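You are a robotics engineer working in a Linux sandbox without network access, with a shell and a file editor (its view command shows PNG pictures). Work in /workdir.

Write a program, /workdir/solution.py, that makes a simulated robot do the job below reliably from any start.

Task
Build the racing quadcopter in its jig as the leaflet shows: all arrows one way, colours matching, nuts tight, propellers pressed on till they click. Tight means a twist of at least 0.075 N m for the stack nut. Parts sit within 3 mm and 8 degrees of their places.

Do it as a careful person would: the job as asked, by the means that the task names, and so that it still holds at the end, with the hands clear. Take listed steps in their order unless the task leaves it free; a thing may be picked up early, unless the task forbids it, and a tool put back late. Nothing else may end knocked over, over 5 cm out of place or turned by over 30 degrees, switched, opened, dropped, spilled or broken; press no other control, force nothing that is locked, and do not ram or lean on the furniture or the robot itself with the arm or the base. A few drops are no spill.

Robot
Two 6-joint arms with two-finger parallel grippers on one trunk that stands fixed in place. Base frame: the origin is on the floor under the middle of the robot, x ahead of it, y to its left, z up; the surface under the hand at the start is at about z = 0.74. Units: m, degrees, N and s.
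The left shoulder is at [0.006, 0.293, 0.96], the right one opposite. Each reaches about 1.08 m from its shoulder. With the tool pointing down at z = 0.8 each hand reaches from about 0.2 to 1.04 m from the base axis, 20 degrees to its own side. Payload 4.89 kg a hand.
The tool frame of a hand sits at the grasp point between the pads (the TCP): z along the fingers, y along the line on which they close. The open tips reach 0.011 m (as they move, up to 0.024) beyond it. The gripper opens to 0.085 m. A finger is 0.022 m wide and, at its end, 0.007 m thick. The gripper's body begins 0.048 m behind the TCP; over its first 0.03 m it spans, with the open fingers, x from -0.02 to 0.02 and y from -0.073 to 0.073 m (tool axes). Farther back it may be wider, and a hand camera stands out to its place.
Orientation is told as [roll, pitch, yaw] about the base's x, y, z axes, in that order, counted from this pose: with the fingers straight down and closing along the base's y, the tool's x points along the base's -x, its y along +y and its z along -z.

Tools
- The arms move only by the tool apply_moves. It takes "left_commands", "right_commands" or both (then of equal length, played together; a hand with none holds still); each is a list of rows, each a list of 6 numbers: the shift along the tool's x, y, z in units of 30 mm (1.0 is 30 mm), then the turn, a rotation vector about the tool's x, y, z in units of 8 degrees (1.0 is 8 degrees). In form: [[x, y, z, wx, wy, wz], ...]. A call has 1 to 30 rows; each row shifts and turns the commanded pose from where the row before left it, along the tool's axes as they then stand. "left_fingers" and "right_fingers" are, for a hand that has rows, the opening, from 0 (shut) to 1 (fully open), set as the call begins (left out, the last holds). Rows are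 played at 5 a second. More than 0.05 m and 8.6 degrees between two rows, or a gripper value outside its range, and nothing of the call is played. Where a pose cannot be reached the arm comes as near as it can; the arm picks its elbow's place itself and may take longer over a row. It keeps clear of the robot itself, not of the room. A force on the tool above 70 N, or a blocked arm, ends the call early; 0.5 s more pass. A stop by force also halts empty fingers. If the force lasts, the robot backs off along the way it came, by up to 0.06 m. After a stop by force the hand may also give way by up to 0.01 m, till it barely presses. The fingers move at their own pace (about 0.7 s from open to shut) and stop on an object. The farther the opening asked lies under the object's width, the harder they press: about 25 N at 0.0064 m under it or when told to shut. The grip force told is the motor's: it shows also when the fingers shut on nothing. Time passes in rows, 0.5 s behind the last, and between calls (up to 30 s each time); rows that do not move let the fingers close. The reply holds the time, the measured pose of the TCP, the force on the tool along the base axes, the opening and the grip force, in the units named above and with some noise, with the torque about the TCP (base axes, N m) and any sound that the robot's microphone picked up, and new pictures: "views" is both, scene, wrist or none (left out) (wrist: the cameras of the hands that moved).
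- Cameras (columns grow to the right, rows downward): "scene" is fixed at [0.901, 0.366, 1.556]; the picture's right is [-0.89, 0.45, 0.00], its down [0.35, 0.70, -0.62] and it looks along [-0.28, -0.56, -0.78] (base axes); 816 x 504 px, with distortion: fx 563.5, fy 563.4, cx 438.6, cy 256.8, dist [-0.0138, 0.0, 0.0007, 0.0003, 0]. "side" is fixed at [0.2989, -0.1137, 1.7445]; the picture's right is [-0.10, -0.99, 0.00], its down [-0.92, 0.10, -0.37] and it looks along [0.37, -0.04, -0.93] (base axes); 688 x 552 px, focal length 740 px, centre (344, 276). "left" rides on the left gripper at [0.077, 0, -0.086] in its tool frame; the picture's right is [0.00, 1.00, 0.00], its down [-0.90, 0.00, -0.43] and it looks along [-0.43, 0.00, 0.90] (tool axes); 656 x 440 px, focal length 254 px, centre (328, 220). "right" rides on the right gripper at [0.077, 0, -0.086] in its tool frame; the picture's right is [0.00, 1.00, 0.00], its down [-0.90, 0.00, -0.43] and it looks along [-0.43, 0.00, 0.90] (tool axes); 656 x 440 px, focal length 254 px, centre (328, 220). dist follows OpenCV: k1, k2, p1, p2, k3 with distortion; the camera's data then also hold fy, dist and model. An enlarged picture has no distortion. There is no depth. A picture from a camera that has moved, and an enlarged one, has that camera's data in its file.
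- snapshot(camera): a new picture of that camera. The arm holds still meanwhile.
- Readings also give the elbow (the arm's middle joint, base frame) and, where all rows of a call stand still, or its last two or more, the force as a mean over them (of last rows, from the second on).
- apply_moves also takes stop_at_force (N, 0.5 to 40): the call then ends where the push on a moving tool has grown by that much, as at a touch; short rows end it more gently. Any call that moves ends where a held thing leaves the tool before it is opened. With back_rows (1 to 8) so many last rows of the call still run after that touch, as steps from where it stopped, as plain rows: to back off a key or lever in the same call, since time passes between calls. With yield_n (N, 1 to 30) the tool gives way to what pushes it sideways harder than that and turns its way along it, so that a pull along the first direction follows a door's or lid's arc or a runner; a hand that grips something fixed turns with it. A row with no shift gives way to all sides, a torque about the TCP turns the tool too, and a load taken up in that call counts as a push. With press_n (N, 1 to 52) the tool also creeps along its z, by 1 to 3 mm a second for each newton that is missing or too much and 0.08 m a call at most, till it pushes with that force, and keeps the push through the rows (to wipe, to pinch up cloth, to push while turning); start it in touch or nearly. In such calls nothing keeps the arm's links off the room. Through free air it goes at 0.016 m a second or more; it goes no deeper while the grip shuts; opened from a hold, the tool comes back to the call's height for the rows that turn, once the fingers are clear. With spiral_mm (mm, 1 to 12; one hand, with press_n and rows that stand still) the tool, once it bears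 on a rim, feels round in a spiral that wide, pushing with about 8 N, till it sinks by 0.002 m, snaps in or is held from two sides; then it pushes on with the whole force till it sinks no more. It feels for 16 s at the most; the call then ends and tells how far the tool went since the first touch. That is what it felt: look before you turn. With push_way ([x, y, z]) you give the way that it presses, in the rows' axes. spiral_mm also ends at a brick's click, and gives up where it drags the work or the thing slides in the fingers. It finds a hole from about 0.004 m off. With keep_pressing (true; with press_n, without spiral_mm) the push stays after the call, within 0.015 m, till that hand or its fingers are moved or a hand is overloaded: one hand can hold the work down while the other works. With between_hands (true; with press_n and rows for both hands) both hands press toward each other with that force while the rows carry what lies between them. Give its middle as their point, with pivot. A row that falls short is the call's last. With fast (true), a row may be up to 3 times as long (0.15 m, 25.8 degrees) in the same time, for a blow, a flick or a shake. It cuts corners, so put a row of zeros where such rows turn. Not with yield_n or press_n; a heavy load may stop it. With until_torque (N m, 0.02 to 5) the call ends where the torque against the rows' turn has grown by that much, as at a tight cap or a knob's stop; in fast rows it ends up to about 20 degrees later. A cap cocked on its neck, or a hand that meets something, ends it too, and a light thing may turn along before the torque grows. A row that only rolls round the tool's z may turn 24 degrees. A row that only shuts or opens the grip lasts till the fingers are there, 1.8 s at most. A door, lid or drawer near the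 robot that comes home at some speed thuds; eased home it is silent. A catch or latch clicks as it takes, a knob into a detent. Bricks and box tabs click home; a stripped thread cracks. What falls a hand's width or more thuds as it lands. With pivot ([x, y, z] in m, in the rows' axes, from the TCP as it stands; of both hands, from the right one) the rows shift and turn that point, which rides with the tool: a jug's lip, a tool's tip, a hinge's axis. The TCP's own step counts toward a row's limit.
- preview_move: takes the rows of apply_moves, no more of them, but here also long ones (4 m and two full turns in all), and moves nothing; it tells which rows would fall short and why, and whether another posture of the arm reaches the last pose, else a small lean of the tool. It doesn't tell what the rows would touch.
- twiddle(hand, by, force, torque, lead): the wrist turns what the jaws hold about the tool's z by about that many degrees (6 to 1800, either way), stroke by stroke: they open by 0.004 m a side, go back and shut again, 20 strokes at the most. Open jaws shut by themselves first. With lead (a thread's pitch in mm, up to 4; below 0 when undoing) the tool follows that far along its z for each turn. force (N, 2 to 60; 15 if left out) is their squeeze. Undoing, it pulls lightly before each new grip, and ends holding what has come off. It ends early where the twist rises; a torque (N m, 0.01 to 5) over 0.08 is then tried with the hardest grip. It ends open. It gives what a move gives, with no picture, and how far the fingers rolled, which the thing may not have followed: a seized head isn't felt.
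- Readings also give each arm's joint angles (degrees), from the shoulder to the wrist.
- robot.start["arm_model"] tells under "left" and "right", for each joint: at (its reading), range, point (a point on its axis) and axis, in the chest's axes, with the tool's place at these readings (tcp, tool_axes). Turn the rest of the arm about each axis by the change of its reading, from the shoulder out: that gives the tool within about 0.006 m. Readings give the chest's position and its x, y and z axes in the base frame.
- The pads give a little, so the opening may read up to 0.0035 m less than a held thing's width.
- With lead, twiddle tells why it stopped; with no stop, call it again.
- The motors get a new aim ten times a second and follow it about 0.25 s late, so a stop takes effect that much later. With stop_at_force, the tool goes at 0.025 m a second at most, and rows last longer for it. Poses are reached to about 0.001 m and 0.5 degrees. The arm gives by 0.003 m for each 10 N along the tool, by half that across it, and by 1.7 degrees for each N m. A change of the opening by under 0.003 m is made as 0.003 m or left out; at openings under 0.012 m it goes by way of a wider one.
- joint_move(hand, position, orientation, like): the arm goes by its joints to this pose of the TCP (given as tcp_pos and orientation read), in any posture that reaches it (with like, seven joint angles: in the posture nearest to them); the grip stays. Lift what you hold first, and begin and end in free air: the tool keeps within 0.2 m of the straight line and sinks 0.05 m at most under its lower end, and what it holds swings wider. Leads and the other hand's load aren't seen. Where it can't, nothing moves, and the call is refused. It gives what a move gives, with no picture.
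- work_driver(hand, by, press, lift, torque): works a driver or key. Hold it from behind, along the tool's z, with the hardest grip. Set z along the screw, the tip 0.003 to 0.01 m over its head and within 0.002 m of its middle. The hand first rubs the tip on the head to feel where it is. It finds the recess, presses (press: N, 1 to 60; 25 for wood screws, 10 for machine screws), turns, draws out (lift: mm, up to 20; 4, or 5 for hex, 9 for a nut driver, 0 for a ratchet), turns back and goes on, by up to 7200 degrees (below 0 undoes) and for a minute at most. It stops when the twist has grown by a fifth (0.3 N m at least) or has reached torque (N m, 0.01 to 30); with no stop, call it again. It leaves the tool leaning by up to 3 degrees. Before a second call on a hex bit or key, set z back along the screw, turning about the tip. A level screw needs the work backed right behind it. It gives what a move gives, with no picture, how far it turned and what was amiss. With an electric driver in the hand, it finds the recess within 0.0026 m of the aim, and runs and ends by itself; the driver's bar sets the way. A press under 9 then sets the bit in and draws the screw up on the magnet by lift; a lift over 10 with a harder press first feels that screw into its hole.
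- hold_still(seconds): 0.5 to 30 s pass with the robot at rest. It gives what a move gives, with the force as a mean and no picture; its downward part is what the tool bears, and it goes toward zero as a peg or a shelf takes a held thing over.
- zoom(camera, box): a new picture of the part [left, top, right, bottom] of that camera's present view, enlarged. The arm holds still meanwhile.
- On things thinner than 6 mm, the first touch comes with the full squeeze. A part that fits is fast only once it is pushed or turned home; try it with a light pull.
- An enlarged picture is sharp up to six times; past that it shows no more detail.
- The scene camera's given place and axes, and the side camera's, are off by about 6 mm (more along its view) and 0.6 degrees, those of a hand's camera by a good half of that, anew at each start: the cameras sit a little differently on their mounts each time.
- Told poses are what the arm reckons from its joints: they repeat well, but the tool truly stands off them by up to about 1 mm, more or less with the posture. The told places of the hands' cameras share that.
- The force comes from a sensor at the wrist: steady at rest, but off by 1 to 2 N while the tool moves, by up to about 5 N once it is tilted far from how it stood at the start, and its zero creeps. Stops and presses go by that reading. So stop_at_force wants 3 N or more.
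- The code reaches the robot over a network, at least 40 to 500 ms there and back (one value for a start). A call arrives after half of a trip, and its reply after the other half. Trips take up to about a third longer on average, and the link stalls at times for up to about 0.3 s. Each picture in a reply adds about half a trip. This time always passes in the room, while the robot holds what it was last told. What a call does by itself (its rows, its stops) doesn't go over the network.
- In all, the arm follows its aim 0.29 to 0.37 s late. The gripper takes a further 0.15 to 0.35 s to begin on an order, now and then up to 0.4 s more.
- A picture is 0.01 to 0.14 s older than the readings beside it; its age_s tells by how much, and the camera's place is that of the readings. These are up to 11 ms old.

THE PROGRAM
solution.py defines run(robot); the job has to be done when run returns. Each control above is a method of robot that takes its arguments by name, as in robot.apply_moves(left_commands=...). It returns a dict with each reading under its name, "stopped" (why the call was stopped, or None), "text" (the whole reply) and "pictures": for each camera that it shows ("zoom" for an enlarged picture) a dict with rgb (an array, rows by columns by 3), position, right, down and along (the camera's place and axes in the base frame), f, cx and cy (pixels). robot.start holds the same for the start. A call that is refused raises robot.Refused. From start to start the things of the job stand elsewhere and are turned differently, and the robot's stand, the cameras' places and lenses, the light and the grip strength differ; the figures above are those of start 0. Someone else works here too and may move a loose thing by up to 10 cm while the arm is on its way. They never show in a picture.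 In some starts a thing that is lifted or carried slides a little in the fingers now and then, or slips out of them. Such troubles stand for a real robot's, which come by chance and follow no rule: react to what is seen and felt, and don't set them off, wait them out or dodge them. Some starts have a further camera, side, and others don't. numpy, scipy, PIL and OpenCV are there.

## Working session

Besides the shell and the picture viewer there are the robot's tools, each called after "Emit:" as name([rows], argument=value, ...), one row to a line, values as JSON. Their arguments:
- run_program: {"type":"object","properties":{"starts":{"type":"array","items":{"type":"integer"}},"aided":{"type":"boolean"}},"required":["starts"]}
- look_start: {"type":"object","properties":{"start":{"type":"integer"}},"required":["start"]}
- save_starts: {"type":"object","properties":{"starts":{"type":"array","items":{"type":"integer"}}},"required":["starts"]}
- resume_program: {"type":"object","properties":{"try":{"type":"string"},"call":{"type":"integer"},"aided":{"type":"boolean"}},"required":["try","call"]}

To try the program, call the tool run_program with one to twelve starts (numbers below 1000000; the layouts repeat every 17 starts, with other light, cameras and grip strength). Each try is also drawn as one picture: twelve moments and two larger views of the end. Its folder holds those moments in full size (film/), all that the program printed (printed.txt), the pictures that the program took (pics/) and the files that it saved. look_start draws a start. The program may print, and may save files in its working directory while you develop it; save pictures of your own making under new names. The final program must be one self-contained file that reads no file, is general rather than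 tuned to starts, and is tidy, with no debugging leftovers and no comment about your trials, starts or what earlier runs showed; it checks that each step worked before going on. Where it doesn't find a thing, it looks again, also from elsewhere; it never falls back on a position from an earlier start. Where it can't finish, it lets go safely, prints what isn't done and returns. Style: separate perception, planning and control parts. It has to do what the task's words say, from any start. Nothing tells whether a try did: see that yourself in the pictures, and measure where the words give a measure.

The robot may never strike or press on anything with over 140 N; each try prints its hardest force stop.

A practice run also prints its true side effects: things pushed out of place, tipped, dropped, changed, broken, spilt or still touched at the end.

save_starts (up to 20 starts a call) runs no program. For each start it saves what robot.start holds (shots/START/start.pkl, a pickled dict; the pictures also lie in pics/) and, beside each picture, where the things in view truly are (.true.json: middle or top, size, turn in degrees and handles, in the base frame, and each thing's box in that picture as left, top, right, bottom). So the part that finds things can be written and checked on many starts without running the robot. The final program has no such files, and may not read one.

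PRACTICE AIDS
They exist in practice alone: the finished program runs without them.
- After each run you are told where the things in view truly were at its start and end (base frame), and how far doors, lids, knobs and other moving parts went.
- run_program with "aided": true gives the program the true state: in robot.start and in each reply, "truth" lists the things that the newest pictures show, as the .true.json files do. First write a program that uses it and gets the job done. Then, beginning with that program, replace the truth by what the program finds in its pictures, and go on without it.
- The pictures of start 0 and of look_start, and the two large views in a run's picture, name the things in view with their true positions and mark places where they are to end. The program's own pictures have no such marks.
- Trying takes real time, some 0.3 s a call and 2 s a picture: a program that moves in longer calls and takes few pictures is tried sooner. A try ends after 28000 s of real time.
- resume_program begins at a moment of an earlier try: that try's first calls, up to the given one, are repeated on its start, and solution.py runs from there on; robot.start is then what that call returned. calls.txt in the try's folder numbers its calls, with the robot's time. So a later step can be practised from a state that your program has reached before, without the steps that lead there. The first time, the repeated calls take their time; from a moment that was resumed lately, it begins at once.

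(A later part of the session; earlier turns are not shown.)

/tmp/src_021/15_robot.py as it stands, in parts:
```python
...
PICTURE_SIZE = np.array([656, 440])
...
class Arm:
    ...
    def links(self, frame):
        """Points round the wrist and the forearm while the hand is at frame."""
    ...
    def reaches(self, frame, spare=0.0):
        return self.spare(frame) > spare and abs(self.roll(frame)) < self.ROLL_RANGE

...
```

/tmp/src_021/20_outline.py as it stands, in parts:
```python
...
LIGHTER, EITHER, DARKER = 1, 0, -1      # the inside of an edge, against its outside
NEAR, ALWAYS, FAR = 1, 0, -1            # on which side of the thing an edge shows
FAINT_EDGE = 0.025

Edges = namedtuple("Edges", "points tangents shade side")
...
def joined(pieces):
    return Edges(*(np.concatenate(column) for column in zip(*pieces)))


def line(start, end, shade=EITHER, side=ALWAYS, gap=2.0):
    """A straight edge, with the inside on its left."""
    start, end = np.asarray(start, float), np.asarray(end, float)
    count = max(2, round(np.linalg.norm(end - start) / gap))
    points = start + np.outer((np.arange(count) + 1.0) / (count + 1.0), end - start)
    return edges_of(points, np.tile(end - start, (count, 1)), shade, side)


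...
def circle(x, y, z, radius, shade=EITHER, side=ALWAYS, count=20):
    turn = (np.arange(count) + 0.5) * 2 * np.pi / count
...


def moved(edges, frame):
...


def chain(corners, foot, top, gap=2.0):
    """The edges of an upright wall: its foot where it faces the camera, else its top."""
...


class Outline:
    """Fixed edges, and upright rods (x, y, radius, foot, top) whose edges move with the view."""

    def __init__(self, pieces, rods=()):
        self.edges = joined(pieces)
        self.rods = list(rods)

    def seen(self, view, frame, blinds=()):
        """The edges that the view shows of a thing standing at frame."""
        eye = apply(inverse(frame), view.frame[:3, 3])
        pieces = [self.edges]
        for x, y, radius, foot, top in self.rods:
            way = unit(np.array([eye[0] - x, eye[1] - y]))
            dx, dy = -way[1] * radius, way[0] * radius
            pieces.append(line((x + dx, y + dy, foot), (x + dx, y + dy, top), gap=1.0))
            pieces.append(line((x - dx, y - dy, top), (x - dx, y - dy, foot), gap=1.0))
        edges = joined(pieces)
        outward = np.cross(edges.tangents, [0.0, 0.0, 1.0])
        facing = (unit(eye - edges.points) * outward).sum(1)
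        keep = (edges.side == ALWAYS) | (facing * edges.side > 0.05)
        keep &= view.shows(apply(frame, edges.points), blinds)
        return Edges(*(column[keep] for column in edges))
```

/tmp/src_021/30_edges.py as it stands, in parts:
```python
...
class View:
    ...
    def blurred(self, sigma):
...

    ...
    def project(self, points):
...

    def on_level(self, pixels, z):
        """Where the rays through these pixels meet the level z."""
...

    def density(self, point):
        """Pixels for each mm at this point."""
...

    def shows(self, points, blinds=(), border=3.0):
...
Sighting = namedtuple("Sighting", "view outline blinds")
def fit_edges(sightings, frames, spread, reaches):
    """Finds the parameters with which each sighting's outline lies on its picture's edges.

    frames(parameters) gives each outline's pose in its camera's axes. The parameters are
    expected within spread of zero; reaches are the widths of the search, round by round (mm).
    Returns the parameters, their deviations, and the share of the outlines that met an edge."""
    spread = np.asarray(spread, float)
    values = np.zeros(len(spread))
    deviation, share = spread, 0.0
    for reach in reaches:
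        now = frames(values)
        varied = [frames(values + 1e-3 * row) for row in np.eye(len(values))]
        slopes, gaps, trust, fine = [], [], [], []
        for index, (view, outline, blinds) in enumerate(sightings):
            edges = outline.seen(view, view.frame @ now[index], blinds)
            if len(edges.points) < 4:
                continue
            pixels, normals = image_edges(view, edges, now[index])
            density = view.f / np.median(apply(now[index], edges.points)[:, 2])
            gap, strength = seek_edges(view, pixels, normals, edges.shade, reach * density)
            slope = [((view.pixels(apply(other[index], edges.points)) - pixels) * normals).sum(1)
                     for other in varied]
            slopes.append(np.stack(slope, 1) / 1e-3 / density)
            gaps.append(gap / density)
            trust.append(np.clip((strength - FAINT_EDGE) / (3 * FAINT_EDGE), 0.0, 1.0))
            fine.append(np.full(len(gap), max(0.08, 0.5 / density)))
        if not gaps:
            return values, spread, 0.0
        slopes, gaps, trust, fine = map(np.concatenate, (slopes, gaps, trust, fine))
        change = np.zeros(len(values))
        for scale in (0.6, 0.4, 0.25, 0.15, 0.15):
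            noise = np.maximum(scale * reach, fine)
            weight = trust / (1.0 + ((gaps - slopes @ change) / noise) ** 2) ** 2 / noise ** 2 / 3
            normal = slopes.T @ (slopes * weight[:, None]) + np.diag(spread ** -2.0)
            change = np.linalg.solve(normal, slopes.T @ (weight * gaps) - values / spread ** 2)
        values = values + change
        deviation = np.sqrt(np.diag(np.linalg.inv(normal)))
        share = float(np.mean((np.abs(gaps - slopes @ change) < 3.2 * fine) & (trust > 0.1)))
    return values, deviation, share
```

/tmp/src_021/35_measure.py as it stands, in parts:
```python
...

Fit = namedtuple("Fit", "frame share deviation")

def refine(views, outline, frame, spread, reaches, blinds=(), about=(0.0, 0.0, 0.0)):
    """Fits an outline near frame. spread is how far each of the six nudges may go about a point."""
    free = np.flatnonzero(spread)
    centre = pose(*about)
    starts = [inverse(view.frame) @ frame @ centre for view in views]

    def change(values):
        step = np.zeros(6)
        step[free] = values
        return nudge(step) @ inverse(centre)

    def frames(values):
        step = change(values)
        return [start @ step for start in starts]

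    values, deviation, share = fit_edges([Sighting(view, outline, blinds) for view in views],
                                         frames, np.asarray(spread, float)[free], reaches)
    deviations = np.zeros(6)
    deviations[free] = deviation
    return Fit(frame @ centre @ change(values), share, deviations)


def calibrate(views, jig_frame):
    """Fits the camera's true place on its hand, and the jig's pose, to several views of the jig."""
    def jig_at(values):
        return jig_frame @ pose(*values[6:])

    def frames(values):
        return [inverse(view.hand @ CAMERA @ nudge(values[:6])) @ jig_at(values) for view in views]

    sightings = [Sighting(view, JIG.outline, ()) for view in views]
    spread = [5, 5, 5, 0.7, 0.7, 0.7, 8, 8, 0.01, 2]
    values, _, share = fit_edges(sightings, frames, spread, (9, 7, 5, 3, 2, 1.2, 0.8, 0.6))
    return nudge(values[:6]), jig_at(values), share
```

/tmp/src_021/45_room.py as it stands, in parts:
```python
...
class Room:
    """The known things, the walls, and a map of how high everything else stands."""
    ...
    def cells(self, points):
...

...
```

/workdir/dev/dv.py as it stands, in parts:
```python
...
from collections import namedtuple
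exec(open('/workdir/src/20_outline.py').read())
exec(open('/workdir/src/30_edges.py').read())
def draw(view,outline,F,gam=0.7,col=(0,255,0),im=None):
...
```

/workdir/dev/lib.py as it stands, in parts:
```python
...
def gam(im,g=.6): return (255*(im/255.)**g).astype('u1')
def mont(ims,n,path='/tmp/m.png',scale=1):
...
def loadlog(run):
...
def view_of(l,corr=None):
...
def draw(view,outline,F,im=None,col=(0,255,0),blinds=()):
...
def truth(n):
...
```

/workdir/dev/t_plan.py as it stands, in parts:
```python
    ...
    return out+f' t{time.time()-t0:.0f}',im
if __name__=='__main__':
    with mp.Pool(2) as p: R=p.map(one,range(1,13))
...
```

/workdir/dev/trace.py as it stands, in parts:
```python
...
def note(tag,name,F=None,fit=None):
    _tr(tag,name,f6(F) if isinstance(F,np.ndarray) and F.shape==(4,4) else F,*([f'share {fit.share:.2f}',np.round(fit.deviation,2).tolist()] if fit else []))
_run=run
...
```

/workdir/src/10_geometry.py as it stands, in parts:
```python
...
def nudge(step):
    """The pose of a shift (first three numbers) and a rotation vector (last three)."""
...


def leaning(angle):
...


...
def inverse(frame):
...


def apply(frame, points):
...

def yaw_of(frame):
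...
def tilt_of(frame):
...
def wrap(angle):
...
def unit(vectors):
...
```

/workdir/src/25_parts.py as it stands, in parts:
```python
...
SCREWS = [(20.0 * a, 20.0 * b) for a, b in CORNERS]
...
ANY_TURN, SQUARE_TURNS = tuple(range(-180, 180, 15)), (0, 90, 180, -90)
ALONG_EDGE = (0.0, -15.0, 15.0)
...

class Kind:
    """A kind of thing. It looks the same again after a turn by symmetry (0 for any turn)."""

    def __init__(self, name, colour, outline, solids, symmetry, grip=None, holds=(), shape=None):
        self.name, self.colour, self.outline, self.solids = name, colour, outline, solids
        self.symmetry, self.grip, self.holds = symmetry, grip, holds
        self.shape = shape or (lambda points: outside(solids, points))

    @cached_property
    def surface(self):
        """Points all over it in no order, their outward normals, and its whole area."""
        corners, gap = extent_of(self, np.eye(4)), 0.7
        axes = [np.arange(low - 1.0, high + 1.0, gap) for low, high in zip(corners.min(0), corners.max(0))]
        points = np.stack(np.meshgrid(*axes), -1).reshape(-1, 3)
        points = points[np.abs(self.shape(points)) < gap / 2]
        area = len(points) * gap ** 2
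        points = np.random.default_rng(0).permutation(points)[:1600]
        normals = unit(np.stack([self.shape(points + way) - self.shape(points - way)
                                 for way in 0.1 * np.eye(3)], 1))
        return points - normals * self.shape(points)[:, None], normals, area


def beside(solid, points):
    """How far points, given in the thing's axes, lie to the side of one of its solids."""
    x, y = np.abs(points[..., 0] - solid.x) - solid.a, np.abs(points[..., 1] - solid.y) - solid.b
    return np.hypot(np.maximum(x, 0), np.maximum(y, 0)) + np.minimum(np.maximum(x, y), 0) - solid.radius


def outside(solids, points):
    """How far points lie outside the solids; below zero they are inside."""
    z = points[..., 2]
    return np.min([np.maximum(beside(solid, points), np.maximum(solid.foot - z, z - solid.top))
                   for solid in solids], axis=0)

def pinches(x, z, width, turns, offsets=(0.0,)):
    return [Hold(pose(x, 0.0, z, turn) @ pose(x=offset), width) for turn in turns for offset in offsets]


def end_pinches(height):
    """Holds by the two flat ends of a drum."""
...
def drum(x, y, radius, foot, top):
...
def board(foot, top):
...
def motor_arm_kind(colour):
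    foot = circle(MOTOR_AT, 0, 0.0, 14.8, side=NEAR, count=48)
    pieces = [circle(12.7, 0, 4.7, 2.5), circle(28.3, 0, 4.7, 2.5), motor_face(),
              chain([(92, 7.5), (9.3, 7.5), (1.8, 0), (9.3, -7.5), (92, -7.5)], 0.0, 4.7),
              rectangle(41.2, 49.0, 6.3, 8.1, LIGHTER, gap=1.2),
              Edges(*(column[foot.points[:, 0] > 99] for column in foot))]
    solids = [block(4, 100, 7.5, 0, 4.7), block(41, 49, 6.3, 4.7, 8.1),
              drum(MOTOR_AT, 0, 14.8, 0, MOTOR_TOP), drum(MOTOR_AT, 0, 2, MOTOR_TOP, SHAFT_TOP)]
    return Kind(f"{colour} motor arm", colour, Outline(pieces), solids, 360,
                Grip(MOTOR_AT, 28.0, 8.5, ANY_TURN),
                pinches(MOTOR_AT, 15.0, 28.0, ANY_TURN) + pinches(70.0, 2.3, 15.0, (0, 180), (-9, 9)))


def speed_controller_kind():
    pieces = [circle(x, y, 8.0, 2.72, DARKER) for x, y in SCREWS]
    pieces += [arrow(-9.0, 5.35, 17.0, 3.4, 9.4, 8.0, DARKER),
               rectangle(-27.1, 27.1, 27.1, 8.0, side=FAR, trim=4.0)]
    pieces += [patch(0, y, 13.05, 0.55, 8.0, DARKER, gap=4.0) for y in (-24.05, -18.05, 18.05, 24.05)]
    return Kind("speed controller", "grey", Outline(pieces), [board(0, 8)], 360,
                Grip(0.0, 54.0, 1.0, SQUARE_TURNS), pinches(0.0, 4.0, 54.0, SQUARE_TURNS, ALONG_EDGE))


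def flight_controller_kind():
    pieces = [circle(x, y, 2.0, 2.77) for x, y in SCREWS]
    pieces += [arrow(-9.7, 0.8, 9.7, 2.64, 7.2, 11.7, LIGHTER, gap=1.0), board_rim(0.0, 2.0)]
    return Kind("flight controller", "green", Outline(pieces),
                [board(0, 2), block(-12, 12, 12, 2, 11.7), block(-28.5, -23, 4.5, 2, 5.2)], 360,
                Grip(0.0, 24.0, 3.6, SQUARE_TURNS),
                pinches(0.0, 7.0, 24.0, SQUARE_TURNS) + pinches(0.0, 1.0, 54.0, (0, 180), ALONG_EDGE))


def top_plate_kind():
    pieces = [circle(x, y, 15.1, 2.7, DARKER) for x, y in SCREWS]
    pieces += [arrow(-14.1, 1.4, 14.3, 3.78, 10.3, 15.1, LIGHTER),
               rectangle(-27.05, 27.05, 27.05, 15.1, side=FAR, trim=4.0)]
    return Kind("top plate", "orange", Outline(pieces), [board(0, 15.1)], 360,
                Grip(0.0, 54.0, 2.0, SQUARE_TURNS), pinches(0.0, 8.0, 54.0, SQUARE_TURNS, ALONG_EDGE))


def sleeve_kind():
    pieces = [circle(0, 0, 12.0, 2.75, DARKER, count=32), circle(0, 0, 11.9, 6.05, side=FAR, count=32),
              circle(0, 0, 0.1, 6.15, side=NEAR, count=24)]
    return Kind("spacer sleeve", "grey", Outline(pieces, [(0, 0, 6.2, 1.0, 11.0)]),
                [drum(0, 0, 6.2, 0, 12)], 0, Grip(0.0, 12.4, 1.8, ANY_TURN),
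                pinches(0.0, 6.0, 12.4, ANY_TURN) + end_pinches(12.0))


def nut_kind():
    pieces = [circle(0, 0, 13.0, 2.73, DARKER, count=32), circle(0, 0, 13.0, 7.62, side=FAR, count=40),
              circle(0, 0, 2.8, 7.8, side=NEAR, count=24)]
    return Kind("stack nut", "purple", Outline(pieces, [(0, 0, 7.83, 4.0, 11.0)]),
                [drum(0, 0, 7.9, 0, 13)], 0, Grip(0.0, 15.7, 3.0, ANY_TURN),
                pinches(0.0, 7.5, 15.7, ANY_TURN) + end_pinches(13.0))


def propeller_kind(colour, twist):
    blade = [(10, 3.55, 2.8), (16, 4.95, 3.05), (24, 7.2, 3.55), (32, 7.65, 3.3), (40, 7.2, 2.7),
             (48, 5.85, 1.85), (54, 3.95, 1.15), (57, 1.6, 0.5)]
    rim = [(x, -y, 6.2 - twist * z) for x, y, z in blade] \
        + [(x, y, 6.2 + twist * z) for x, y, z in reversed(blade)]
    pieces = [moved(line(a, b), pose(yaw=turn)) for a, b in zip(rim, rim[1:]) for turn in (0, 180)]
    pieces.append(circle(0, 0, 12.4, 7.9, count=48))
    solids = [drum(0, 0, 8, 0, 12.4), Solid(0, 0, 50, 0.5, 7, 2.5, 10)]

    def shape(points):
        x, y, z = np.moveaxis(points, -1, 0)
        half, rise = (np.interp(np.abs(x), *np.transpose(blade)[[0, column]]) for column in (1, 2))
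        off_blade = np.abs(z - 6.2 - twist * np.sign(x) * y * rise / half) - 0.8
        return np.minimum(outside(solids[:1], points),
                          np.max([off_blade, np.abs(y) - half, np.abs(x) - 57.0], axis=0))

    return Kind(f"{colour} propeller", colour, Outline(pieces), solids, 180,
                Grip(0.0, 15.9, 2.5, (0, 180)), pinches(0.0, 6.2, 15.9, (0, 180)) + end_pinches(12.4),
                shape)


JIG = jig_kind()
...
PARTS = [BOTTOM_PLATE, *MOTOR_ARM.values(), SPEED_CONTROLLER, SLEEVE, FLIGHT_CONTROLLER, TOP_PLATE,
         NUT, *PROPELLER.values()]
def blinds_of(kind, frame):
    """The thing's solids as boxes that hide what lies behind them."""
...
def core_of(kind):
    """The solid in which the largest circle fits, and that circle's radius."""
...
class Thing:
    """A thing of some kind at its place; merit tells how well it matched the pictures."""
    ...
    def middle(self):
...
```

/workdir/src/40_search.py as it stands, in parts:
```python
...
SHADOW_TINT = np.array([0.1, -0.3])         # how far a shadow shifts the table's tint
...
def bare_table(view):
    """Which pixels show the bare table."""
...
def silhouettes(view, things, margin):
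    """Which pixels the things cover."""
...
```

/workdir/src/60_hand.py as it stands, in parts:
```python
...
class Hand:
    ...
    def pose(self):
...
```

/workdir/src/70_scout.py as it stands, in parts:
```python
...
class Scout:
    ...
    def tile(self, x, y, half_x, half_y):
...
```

```bash
cd /workdir
cat > /tmp/a.py <<'E'
exec(open('/workdir/dev/lib.py').read())
L=loadlog('022_start14')
def crop(i,cx,cy,h,z): 
    im=gam(L[i]['pic']['rgb'],.7)[cy-h:cy+h,cx-h:cx+h]; return cv2.resize(im,(400,400),interpolation=cv2.INTER_CUBIC)
P=lambda col,row,x,y:(int(128+(x-240*col)/.6),int(20+(y-240*row)/.6))
ims=[crop(60,*P(3,2,835,572),60,0),crop(62,*P(5,2,1308,575),60,0),crop(63,*P(0,3,111,808),60,0),crop(51,*P(4,1,1050,378),80,0),
crop(52,*P(5,1,1275,365),80,0),crop(70,*P(5,3,1295,912),40,0),crop(45,*P(0,1,118,360),70,0),crop(46,*P(1,1,358,395),80,0)]
mont(ims,4)
for i in (60,62,63,51,52,70): print(i,L[i]['pic']['f'],view_of(L[i]).frame[:3,3])
print([ (t['name'],t['size']) for t in truth(14) if 'size' in t][:30])
E
python3 /tmp/a.py
```

```text
60 1521.6 [ 647.46   78.08 1110.49]
62 1417.1 [ 706.27  -28.32 1073.53]
63 1523.4 [ 644.49   78.28 1110.8 ]
51 640.9 [ 385.31   33.26 1041.33]
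52 513.6 [ 606.14 -125.8  1044.67]
70 516.8 [ 635.56 -513.73 1044.58]
[('bottom plate', [0.109, 0.054, 0.053]), ('motor arm', [0.123, 0.03, 0.03]), ('spacer sleeve', [0.012, 0.012, 0.012]), ('motor arm', [0.123, 0.03, 0.03]), ('spacer sleeve', [0.012, 0.012, 0.012]), ('motor arm', [0.123, 0.03, 0.03]), ('spacer sleeve', [0.012, 0.012, 0.012]), ('motor arm', [0.123, 0.03, 0.03]), ('spacer sleeve', [0.012, 0.012, 0.012]), ('speed controller', [0.054, 0.054, 0.008]), ('flight controller', [0.054, 0.054, 0.012]), ('top plate', [0.054, 0.054, 0.015]), ('push-on propeller', [0.016, 0.114, 0.013]), ('stack nut', [0.016, 0.016, 0.013]), ('push-on propeller', [0.016, 0.114, 0.013]), ('stack nut', [0.016, 0.016, 0.013])]
```

View /tmp/m.png

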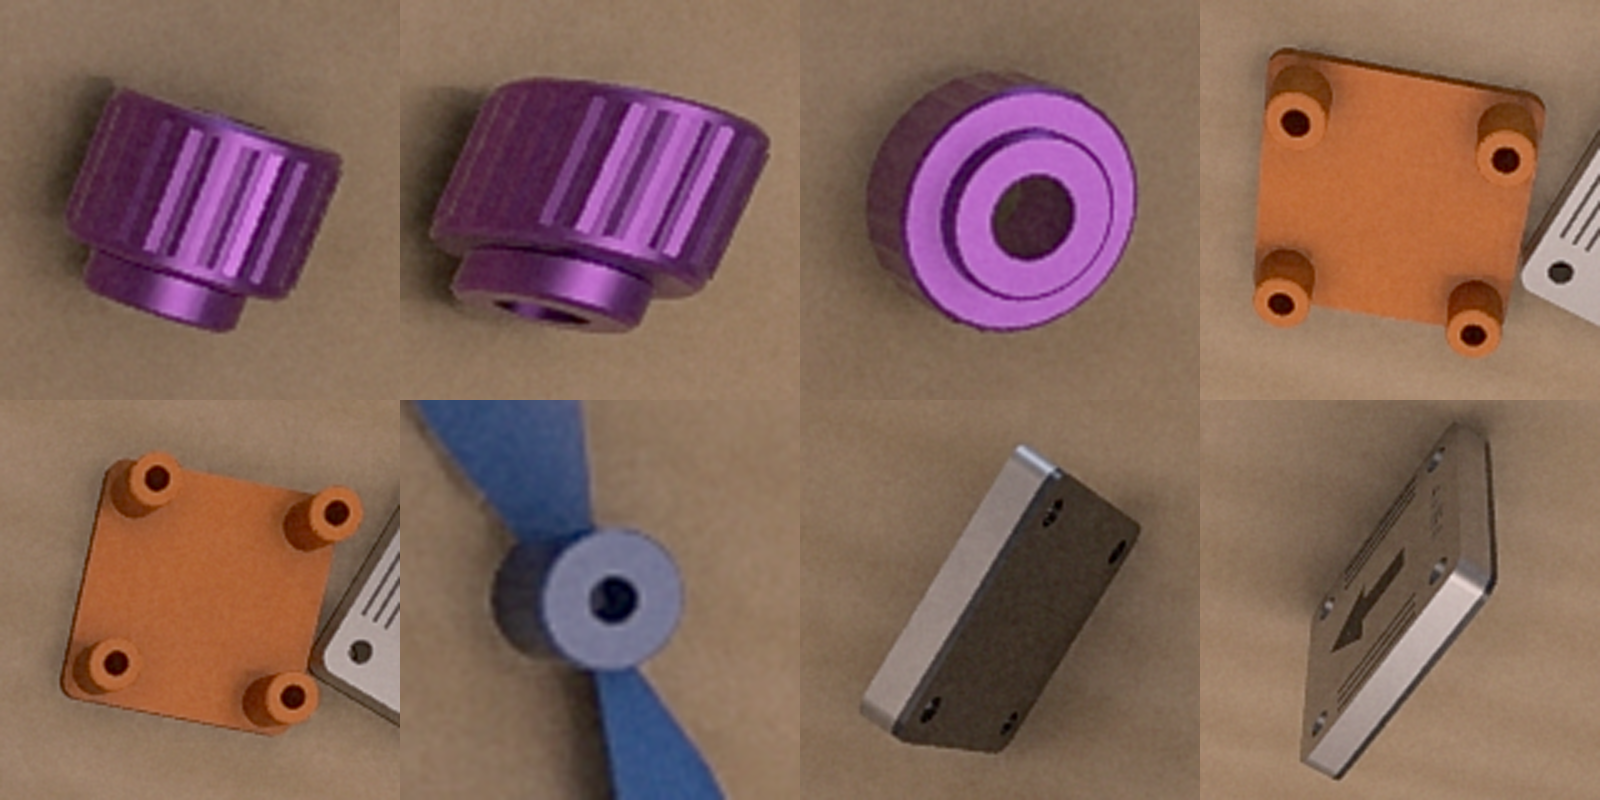

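```bash
cd /workdir; cp -r src bak/src_022; python3 - <<'E'
import re
p='src/20_outline.py'; s=open(p).read()
s=s.replace('''NEAR, ALWAYS, FAR = 1, 0, -1            # on which side of the thing an edge shows
''','''NEAR, ALWAYS, FAR = 1, 0, -1            # on which side of the thing an edge shows, seen from above
ABOVE, BELOW = 2, -2                    # edges on a face that is seen from above, or from below
''')
s=s.replace('side=ALWAYS','side=ABOVE')
s=s[:s.index('class Outline:')]+'''def picked(edges, which):
    return Edges(*(column[which] for column in edges))


class Outline:
    """Fixed edges, and upright rods (x, y, radius, foot, top) whose edges move with the view.

    With a shape, the edges that the thing itself hides are left out."""

    def __init__(self, pieces, rods=(), shape=None):
        self.edges, self.rods, self.shape = joined(pieces), list(rods), shape

    def seen(self, view, frame, blinds=()):
        """The edges that the view shows of a thing at frame."""
        eye = apply(inverse(frame), view.frame[:3, 3])
        pieces = [self.edges]
        for x, y, radius, foot, top in self.rods:
            dy, dx = radius * unit(np.array([eye[0] - x, y - eye[1]]))
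            pieces.append(line((x + dx, y + dy, foot), (x + dx, y + dy, top), side=ALWAYS, gap=1.0))
            pieces.append(line((x - dx, y - dy, top), (x - dx, y - dy, foot), side=ALWAYS, gap=1.0))
        edges = joined(pieces)
        to_eye = unit(eye - edges.points)
        facing = (to_eye * np.cross(edges.tangents, [0.0, 0.0, 1.0])).sum(1) * np.sign(to_eye[:, 2])
        keep = np.where(np.abs(edges.side) == ABOVE, to_eye[:, 2] * edges.side > 0.4,
                        (edges.side == ALWAYS) | (facing * edges.side > 0.05))
        if self.shape:
            rays = edges.points + np.geomspace(1.0, 60.0, 14)[:, None, None] * to_eye
            keep &= self.shape(rays).min(0) > -0.3
        return picked(edges, keep & view.shows(apply(frame, edges.points), blinds))
'''
open(p,'w').write(s)

p='src/25_parts.py'; s=open(p).read()
a=s.index('class Kind:'); b=s.index('    @cached_property\n    def surface')
s=s[:a]+'''class Kind:
    """A kind of thing. It looks the same again after a turn by symmetry (0 for any turn).

    Its solids enclose it. Its body, where given, is its exact shape in solids, and blades tells
    how far points lie outside the rest of it."""

    def __init__(self, name, colour, outline, solids, symmetry, grip=None, holds=(), underside=(),
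                 body=None, blades=None):
        self.name, self.colour, self.outline, self.solids = name, colour, outline, solids
        self.symmetry, self.grip, self.holds = symmetry, grip, holds
        self.underside, self.body, self.blades = underside, body or solids, blades

    def shape(self, points):
        """How far points lie outside it; below zero they are inside."""
        distance = outside(self.body, points)
        return np.minimum(distance, self.blades(points)) if self.blades else distance

    @cached_property
    def centre(self):
        core = core_of(self)[0]
        return np.array([core.x, 0.0, (core.foot + core.top) / 2])

    @cached_property
    def all_round(self):
        """Its outline as seen from any side."""
        marks = picked(self.outline.edges, np.abs(self.outline.edges.side) != NEAR)
        rims = joined([chain(rim_of(solid), solid.foot, solid.top) for solid in self.body])
        rims = picked(rims, self.shape(rims.points + 0.5 * np.cross(rims.tangents, [0, 0, 1.0])) > 0.2)
        rods = [(s.x, s.y, s.radius, s.foot, s.top) for s in self.body if not s.a]
        return Outline([marks, rims, *self.underside], rods, self.shape)

'''+s[b:]
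s=s.replace('''def pinches(x, z''','''def rim_of(solid):
    """The corners of a solid's rim, once round and back to the first."""
    count = max(1, round(solid.radius / 2))
    corners = [(solid.x + a * solid.a + solid.radius * math.cos(turn),
                solid.y + b * solid.b + solid.radius * math.sin(turn))
               for quarter, (a, b) in enumerate([(1, 1), (-1, 1), (-1, -1), (1, -1)])
               for turn in np.pi / 2 * (quarter + np.linspace(0.0, 1.0, count + 2))]
    return [corner for corner, last in zip([*corners, corners[0]], [corners[-2], *corners])
            if math.dist(corner, last) > 0.01]


def bores(places, radius):
    """The mouths of holes in an underside."""
    return [moved(circle(0, 0, 0, radius, side=BELOW), pose(x, y) @ leaning(180)) for x, y in places]


def pinches(x, z''')
s=s.replace("Edges(*(column[foot.points[:, 0] > 99] for column in foot))]","picked(foot, foot.points[:, 0] > 99)]")
s=s.replace("pinches(70.0, 2.3, 15.0, (0, 180), (-9, 9)))","pinches(70.0, 2.3, 15.0, (0, 180), (-9, 9)),\n                bores([(12.7, 0), (28.3, 0)], 2.5))")
s=s.replace("pinches(0.0, 4.0, 54.0, SQUARE_TURNS, ALONG_EDGE))","pinches(0.0, 4.0, 54.0, SQUARE_TURNS, ALONG_EDGE),\n                bores(SCREWS, 2.72))")
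s=s.replace("pinches(0.0, 1.0, 54.0, (0, 180), ALONG_EDGE))","pinches(0.0, 1.0, 54.0, (0, 180), ALONG_EDGE),\n                bores(SCREWS, 2.77))")
s=s.replace("pinches(0.0, 8.0, 54.0, SQUARE_TURNS, ALONG_EDGE))","pinches(0.0, 12.0, 54.0, SQUARE_TURNS, ALONG_EDGE),\n                bores(SCREWS, 2.7) + bores(SCREWS, 5.6),\n                [board(12.2, 15.1), *(drum(x, y, 5.8, 0, 12.2) for x, y in SCREWS)])")
s=s.replace("pinches(0.0, 6.0, 12.4, ANY_TURN) + end_pinches(12.0))","pinches(0.0, 6.0, 12.4, ANY_TURN) + end_pinches(12.0), bores([(0, 0)], 2.75))")
s=s.replace("pinches(0.0, 7.5, 15.7, ANY_TURN) + end_pinches(13.0))","pinches(0.0, 7.5, 15.7, ANY_TURN) + end_pinches(13.0),\n                bores([(0, 0)], 2.73) + bores([(0, 0)], 5.2), [drum(0, 0, 5.3, 0, 3), drum(0, 0, 7.8, 3, 13)])")
s=s.replace("moved(line(a, b), pose(yaw=turn)) for a, b in zip(rim, rim[1:]) for turn in (0, 180)]","moved(line(a, b, side=ALWAYS), pose(yaw=turn))\n              for a, b in zip(rim, rim[1:]) for turn in (0, 180)]")
s=s.replace('''    def shape(points):
        x, y, z''','''    def blades(points):
        x, y, z''')
s=s.replace('''        return np.minimum(outside(solids[:1], points),
                          np.max([off_blade, np.abs(y) - half, np.abs(x) - 57.0], axis=0))''','''        return np.max([off_blade, np.abs(y) - half, np.abs(x) - 57.0], axis=0)''')
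s=s.replace('''end_pinches(12.4),
                shape)''','''end_pinches(12.4),
                bores([(0, 0)], 2.7) + bores([(0, 0)], 7.9), solids[:1], blades)''')
open(p,'w').write(s)

p='src/30_edges.py'; s=open(p).read()
s=s.replace('''    Returns the parameters, their deviations, and the share of the outlines that met an edge."""''','''    Returns the parameters, and for each point of the outlines whether it met an edge."""''')
s=s.replace("    deviation, share = spread, 0.0\n","    met = np.zeros(1, bool)\n").replace("            return values, spread, 0.0","            return values, np.zeros(1, bool)")
s=s.replace("        deviation = np.sqrt(np.diag(np.linalg.inv(normal)))\n","").replace("share = float(np.mean((np.abs(gaps - slopes @ change) < 3.2 * fine) & (trust > 0.1)))","met = (np.abs(gaps - slopes @ change) < 3.2 * fine) & (trust > 0.1)").replace("return values, deviation, share","return values, met")
open(p,'w').write(s)
p='src/35_measure.py'; s=open(p).read()
s=s.replace('''Fit = namedtuple("Fit", "frame share deviation")''','''# share is how much of the outline met edges, support by how many points that outweighs the rest.
Fit = namedtuple("Fit", "frame share support")''')
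a=s.index("    values, deviation, share = fit_edges"); b=s.index("def calibrate")
s=s[:a]+'''    values, met = fit_edges([Sighting(view, outline, blinds) for view in views],
                            frames, np.asarray(spread, float)[free], reaches)
    return Fit(frame @ centre @ change(values), float(met.mean()), int(met.sum() - (~met).sum()))


'''+s[b:]
s=s.replace("values, _, share = fit_edges","values, met = fit_edges").replace("jig_at(values), share","jig_at(values), float(met.mean())")
open(p,'w').write(s)
p='dev/trace.py'; s=open(p).read()
s=s.replace("[f'share {fit.share:.2f}',np.round(fit.deviation,2).tolist()]","[f'share {fit.share:.2f} sup {fit.support}']"); open(p,'w').write(s)
E
cat > src/47_stray.py <<'E'
# ======================================================================================
# Perception: locating a stray part, one that has fallen and lies anyhow
# ======================================================================================

def changes(view, earlier, level):
    """For each pixel: 1 where it differs from an earlier picture, 0 in new shade, else below 0."""
    pixels = np.dstack(np.meshgrid(*(np.arange(size) for size in view.rgb.shape[1::-1])))
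    places = earlier.project(view.on_level(pixels, level)).astype(np.float32)
    before = np.log(cv2.remap(earlier.blurred(0.7), places, None, cv2.INTER_LINEAR,
                              borderMode=cv2.BORDER_REPLICATE) + 10.0)
    now = np.log(view.blurred(0.7) + 10.0)
    now -= np.median(now - before, axis=(0, 1))
    square = np.ones((3, 3))
    change = cv2.blur(now - np.clip(now, cv2.erode(before, square), cv2.dilate(before, square)), (3, 3))
    light, tint = change.mean(-1), change[..., [0, 2]] - change[..., [1]]
    shade = np.clip(tint @ SHADOW_TINT / (SHADOW_TINT @ SHADOW_TINT), 0.0, np.maximum(-light, 0.0))
    painted = np.linalg.norm(tint - shade[..., None] * SHADOW_TINT, axis=-1) > 0.1
    return np.where(painted | (light > 0.12) | (light < -0.7), 1.0, np.where(light < -0.1, -0.1, -0.7))


def roofs(view, things):
    """For each pixel, the height below which the things hide what lies there."""
    slices = [(thing.frame[2, 3] + z, apply(thing.frame, [(*corner, z) for corner in rim_of(solid)]))
              for thing in things for solid in thing.kind.body
              for z in np.linspace(solid.foot, solid.top, 4)]
    heights = np.zeros(view.rgb.shape[:2], np.float32)
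    for height, corners in sorted(slices, key=lambda piece: piece[0]):
        if apply(inverse(view.frame), corners)[:, 2].min() > 10.0:
            cv2.fillConvexPoly(heights, np.round(view.project(corners)).astype(np.int32), height)
    return heights


class Evidence:
    """How much the pixels of some pictures speak for a stray; earlier ones show the place without."""

    def __init__(self, room, views, earlier):
        self.table, self.layers = room.table, []
        for index, view in enumerate(views):
            pixels = np.dstack(np.meshgrid(*(np.arange(size) for size in view.rgb.shape[1::-1])))
            ground = view.on_level(pixels, room.table)
            if earlier:
                votes = changes(view, earlier[index], room.table + 20.0)
            else:
                votes = 1.0 * ~(silhouettes(view, room.things, 1.0) | room.clutter[room.cells(ground)])
            votes[bare_table(view)] = -1.0
            votes *= view.shows(ground)
            self.layers.append((view, votes.astype(np.float32), roofs(view, room.things)))

    def votes(self, points):
        """For each picture, its camera's place and its votes at these points."""
        for view, votes, roof in self.layers:
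            pixels = np.clip(view.project(points) + 0.5, 0, PICTURE_SIZE - 1).astype(np.int32)
            at = pixels[..., 1], pixels[..., 0]
            yield view.frame[:3, 3], votes[at] * (points[..., 2] > roof[at] - 2.0)

    def likely_places(self, middle, half):
        """The places near a point at which most pictures show something new."""
        across = np.arange(-half, half, 3.0)
        places = np.stack(np.meshgrid(middle[0] + across, middle[1] + across,
                                      self.table + np.arange(3.0, 110.0, 3.0)), -1).reshape(-1, 3)
        return places[sum(votes for _, votes in self.votes(places)) > 1.5]

    def score(self, kind, frames, count):
        """For each pose, the area of the part's picture that the pixels bear out (square mm)."""
        points, normals, area = kind.surface
        turns = frames[:, :3, :3].transpose(0, 2, 1)
        points, normals = points[:count] @ turns + frames[:, None, :3, 3], normals[:count] @ turns
        total = -np.clip(self.table - 1.0 - points[..., 2], 0.0, 3.0)
        for eye, votes in self.votes(points):
            facing = normals @ unit(eye - points.mean(1))[..., None]
            total += votes * np.maximum(facing[..., 0], 0.0) / len(self.layers)
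        return area * total.mean(1)


def turned_about(frames, centre, turns, shifts):
    """The poses, each turned about a point in its own axes and shifted."""
    result = frames.copy()
    result[:, :3, :3] = frames[:, :3, :3] @ turns.as_matrix()
    result[:, :3, 3] += (frames[:, :3, :3] - result[:, :3, :3]) @ centre + shifts
    return result


def rough_poses(evidence, kind, places):
    """The poses in which a part best fills what is new in the pictures, the best first."""
    chance, count = np.random.default_rng(0), 24000
    frames = turned_about(np.tile(pose(*-kind.centre), (count, 1, 1)), kind.centre,
                          Rotation.from_quat(chance.normal(size=(count, 4))), chance.choice(places, count))
    scores = evidence.score(kind, frames, 50)
    for kept, points, shift, turn in ((240, 70, 3.5, 12.0), (70, 160, 1.8, 7.0), (30, 400, 0.8, 4.0),
                                      (12, 900, 0.4, 2.0)):
        frames = frames[np.argsort(-scores)[:kept]]
        scores = evidence.score(kind, frames, points)
        for _ in range(50):
            size = chance.uniform(0.1, 1.0, (kept, 1))
            turns = Rotation.from_rotvec(chance.normal(0, turn, (kept, 3)) * size, degrees=True)
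            tried = turned_about(frames, kind.centre, turns, chance.normal(0, shift, (kept, 3)) * size)
            gained = evidence.score(kind, tried, points)
            frames[gained > scores], scores = tried[gained > scores], np.maximum(gained, scores)
    return frames[np.argsort(-scores)]


def turned_over(kind, frame):
    return frame @ pose(*kind.centre) @ nudge([0, 0, 0, 180, 0, 0]) @ pose(*-kind.centre)


def alike(kind, first, second):
    """Whether two poses of a part are much the same."""
    between = inverse(first) @ second
    turn = wrap(yaw_of(between) * 360.0 / kind.symmetry) * kind.symmetry / 360.0 if kind.symmetry else 0.0
    return tilt_of(between) < 12.0 and abs(turn) < 12.0 \
        and np.linalg.norm(apply(between, kind.centre) - kind.centre) < 4.0


def locate(room, kind, views, earlier, middle, half):
    """The pose of a part of this kind that is new within half of a point, or None."""
    evidence = Evidence(room, views, earlier)
    places = evidence.likely_places(middle, half)
    if len(places) < 8:
        return None
    about, rough = pose(*kind.centre), []
    for frame in rough_poses(evidence, kind, places):
        for turn in range(0, kind.symmetry or 1, 90):
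            turned = frame @ about @ pose(yaw=turn) @ inverse(about)
            rough += [other for other in (turned, turned_over(kind, turned))
                      if not any(alike(kind, other, old) for old in rough)]
    scores = evidence.score(kind, np.array(rough), 900)
    blinds = [blind for thing in room.things if thing.fixed for blind in blinds_of(thing.kind, thing.frame)]
    fits = [refine(views, kind.all_round, rough[index], [3, 3, 3, 8, 8, 8 if kind.symmetry else 0],
                   (4.0, 3.0, 2.0, 1.5, 1.2, 1.2), blinds, kind.centre)
            for index in np.argsort(-scores)[:10] if scores[index] > 0.5 * scores.max()]
    best = max(fits, key=lambda fit: fit.support, default=None)
    note("LOCATE", kind.name, best and best.frame, best)
    return best, fits, evidence, scores
E
cat > dev/t_stray.py <<'E'
exec(open('/workdir/dev/lib.py').read())
KINDS={k.name:k for k in PARTS+[JIG]}
def room_of(d):
    r=Room(d['table']); r.things=[Thing(KINDS[n],f,m,t,fx) for n,f,m,t,fx in d['things']]
    r.tall,r.strange,r.seen,r.walls,r.lain=d['tall'],d['strange'],d['seen'],d['walls'],d['lain']; r.clutter=np.zeros(Room.SHAPE,bool); return r
def show(views,kind,fit,ev,half):
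    out=[]
    for v,(_,votes,_) in zip(views,ev.layers):
        im=draw(v,kind.all_round,fit.frame); c=v.project(apply(fit.frame,kind.surface[0]).mean(0)); h=half*v.density(fit.frame[:3,3])
        M=np.array([[100/h,0,100-c[0]*100/h],[0,100/h,100-c[1]*100/h]])
        out.append(cv2.warpAffine(im,M,(200,200)))
    out.append(cv2.warpAffine(np.dstack([(votes*120+128).astype('u1')]*3),M,(200,200)))
    return out
if __name__=='__main__':
    ims=[]
    for run in sys.argv[1].split(','):
        L=loadlog(run); C=pickle.load(open(f'/workdir/runs/{run}/cases.pkl','rb'))
        for n,c in enumerate(C):
            if len(sys.argv)>2 and str(n) not in sys.argv[2].split(','): continue
            room=room_of(c['room']); kind=KINDS[c['kind']]; views=[view_of(L[i]) for i in c['pics'][:3]]; ref=[view_of(L[i]) for i in c['ref']] if c['ref'] else None
            mid=[t for t in room.things if t.kind is JIG][0].middle if ref else c['frame'][:3,3]
            t0=time.time(); r=locate(room,kind,views,ref,mid,150 if ref else 60 if not kind.symmetry else 110)
            if r is None or r[0] is None: print(run,n,kind.name,'none'); continue
            best,fits,ev,sc=r; fits.sort(key=lambda f:-f.support)
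            oth=[f for f in fits if not alike(kind,f.frame,best.frame)]
            print(run[9:],n,kind.name,np.round(apply(best.frame,kind.centre)),f'tilt {tilt_of(best.frame):.0f} share {best.share:.2f} sup {best.support} next {[(f.support,round(tilt_of(f.frame))) for f in oth[:2]]} fill {ev.score(kind,best.frame[None],900)[0]/kind.surface[2]*4:.2f} best {sc.max()/kind.surface[2]*4:.2f} {time.time()-t0:.1f}s')
            o=show(views,kind,best,ev,1.25*np.ptp(kind.surface[0],axis=0).max()/2+8); cv2.putText(o[0],f'{run[9:]}.{n}',(3,18),0,.6,(255,255,0),2); ims+=o
    mont(ims,8)
E
python3 dev/t_stray.py 022_start14,022_start15
```

```text
14 0 stack nut [ 484. -172.  747.] tilt 131 share 0.55 sup 37 next [(-34, 176), (-46, 165)] fill 0.53 best 1.17 2.8s
14 1 spacer sleeve [ 595. -443.  747.] tilt 92 share 0.79 sup 116 next [(104, 88), (100, 88)] fill 0.76 best 0.78 2.4s
022_start14 2 speed controller none
14 3 top plate [555.   3. 748.] tilt 179 share 0.88 sup 914 next [(912, 179), (912, 179)] fill 1.46 best 1.48 3.6s
14 4 flight controller [ 712. -391.  751.] tilt 179 share 0.88 sup 438 next [(426, 179), (412, 179)] fill 1.49 best 1.63 3.2s
14 5 stack nut [697. 187. 751.] tilt 157 share 0.51 sup 6 next [(1, 123), (-4, 170)] fill 1.07 best 1.18 3.0s
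14 6 stack nut [692. 187. 748.] tilt 178 share 0.62 sup 86 next [(36, 167), (16, 14)] fill 1.22 best 1.23 3.0s
14 7 blue propeller [ 647. -366.  747.] tilt 0 share 0.90 sup 485 next [(460, 180), (455, 180)] fill 1.26 best 1.39 2.7s
14 8 stack nut [ 521. -350.  748.] tilt 180 share 0.64 sup 96 next [(27, 14), (21, 11)] fill 1.22 best 1.24 2.4s
15 0 stack nut [522. -45. 750.] tilt 169 share 0.49 sup -8 next [(-16, 151), (-36, 166)] fill 1.16 best 1.15 3.0s
15 1 spacer sleeve [455. -18. 748.] tilt 91 share 0.74 sup 106 next [(72, 89), (50, 78)] fill 0.74 best 0.79 2.8s
```

View /tmp/m.png

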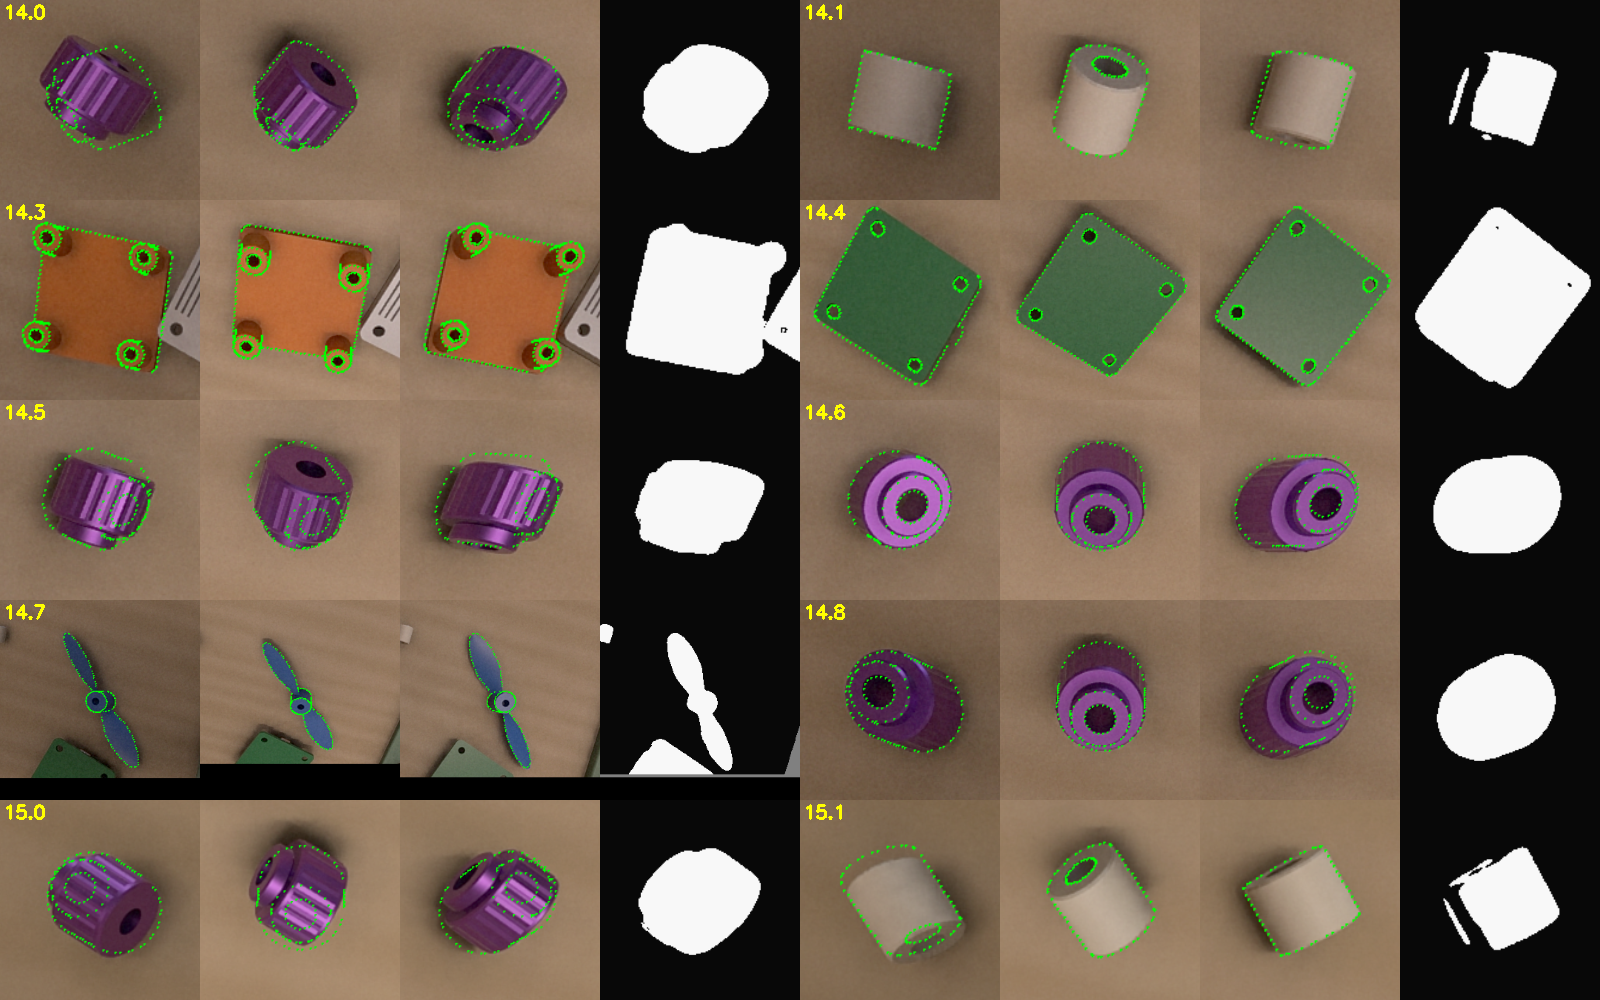

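```bash
cd /workdir; python3 - <<'E'
p='src/30_edges.py'; s=open(p).read()
s=s.replace("max(0.08, 0.5 / density)","max(0.2 * reaches[-1], 0.5 / density)"); open(p,'w').write(s)
p='src/25_parts.py'; s=open(p).read()
s=s.replace('''def bores(places, radius):''','''def bores(places, radius, count=20):''')
s=s.replace("return [moved(circle(0, 0, 0, radius, side=BELOW), pose(x, y) @ leaning(180)) for x, y in places]","return [moved(circle(0, 0, 0, radius, side=BELOW, count=count), pose(x, y) @ leaning(180))\n            for x, y in places]")
s=s.replace("bores([(0, 0)], 2.7) + bores([(0, 0)], 7.9)","bores([(0, 0)], 2.7, 48) + bores([(0, 0)], 7.9, 48)")
s=s.replace("bores([(0, 0)], 2.75))","bores([(0, 0)], 2.75, 32))").replace("bores([(0, 0)], 2.73) + bores([(0, 0)], 5.2)","bores([(0, 0)], 2.73, 32) + bores([(0, 0)], 5.2)")
open(p,'w').write(s)
p='src/47_stray.py'; s=open(p).read()
a=s.index("def locate(")
s=s[:a]+'''def lookalikes(kind, frame):
    """The turns of a part about its centre that would leave its silhouette much the same."""
    if kind.symmetry:
        turns = [pose(yaw=yaw) @ nudge([0, 0, 0, roll, 0, 0])
                 for yaw in range(0, kind.symmetry, 90) for roll in (0, 180)]
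    else:
        turns = [np.eye(4), *(pose(yaw=137.5 * index) @ leaning(math.degrees(math.acos(height)))
                              for index, height in enumerate(np.linspace(0.95, -1.0, 30)))]
    return [frame @ pose(*kind.centre) @ turn @ pose(*-kind.centre) for turn in turns]


def locate(room, kind, views, earlier, middle, half):
    """The pose of a part of this kind that is new within half of a point, or None."""
    evidence = Evidence(room, views, earlier)
    places = evidence.likely_places(middle, half)
    if len(places) < 8:
        return None
    rough = []
    for frame in rough_poses(evidence, kind, places):
        if not any(alike(kind, frame, old) for old in rough):
            rough += lookalikes(kind, frame)
    scores = evidence.score(kind, np.array(rough), 900)
    blinds = [blind for thing in room.things if thing.fixed for blind in blinds_of(thing.kind, thing.frame)]
    spread = [3, 3, 3, 8, 8, 8] if kind.symmetry else [2, 2, 2, 20, 20, 0]
    fits = [refine(views, kind.all_round, rough[index], spread, (3.5, 2.5, 2.0, 1.5, 1.2, 1.2), blinds,
                   kind.centre) for index in np.argsort(-scores)[:16 if kind.symmetry else 40]
            if scores[index] > 0.5 * scores.max()]
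    best = max(fits, key=lambda fit: fit.support, default=None)
    note("LOCATE", kind.name, best and best.frame, best)
    return best, fits, evidence, scores
'''
open(p,'w').write(s)
E
python3 dev/t_stray.py 022_start14,022_start15; cat > /tmp/a.py <<'E'
__name__='x'; exec(open('/workdir/dev/t_stray.py').read())
run='022_start14'; L=loadlog(run); c=pickle.load(open(f'/workdir/runs/{run}/cases.pkl','rb'))[2]
views=[view_of(L[i]) for i in c['pics'][:3]]; ev=Evidence(room_of(c['room']),views,None)
mont([gam(v.rgb,.7) for v in views]+[np.dstack([(l[1]*120+128).astype('u1')]*3) for l in ev.layers],3,'/tmp/m2.png',.6)
E
python3 /tmp/a.py
```

```text
14 0 stack nut [ 482. -172.  749.] tilt 167 share 0.83 sup 260 next [(228, 176), (228, 151)] fill 1.13 best 1.17 4.9s
14 1 spacer sleeve [ 595. -443.  747.] tilt 92 share 0.98 sup 190 next [(190, 88), (188, 88)] fill 0.76 best 0.78 4.1s
022_start14 2 speed controller none
14 3 top plate [555.   3. 748.] tilt 179 share 0.88 sup 919 next [(917, 179), (917, 179)] fill 1.46 best 1.48 4.2s
14 4 flight controller [ 712. -391.  751.] tilt 179 share 0.88 sup 436 next [(426, 179), (413, 179)] fill 1.49 best 1.63 3.0s
14 5 stack nut [698. 186. 748.] tilt 139 share 0.82 sup 252 next [(240, 169), (224, 160)] fill 0.93 best 1.18 4.4s
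14 6 stack nut [692. 187. 748.] tilt 180 share 0.95 sup 354 next [(264, 164), (206, 23)] fill 1.22 best 1.23 4.7s
14 7 blue propeller [ 647. -366.  747.] tilt 180 share 0.87 sup 558 next [(487, 0), (482, 0)] fill 1.38 best 1.39 2.9s
14 8 stack nut [ 521. -350.  748.] tilt 180 share 0.85 sup 272 next [(246, 163), (238, 168)] fill 1.22 best 1.24 4.4s
15 0 stack nut [522. -45. 750.] tilt 170 share 0.83 sup 256 next [(232, 90), (228, 158)] fill 1.18 best 1.16 4.3s
15 1 spacer sleeve [456. -18. 746.] tilt 88 share 0.90 sup 186 next [(168, 76), (164, 100)] fill 0.76 best 0.79 3.9s
```

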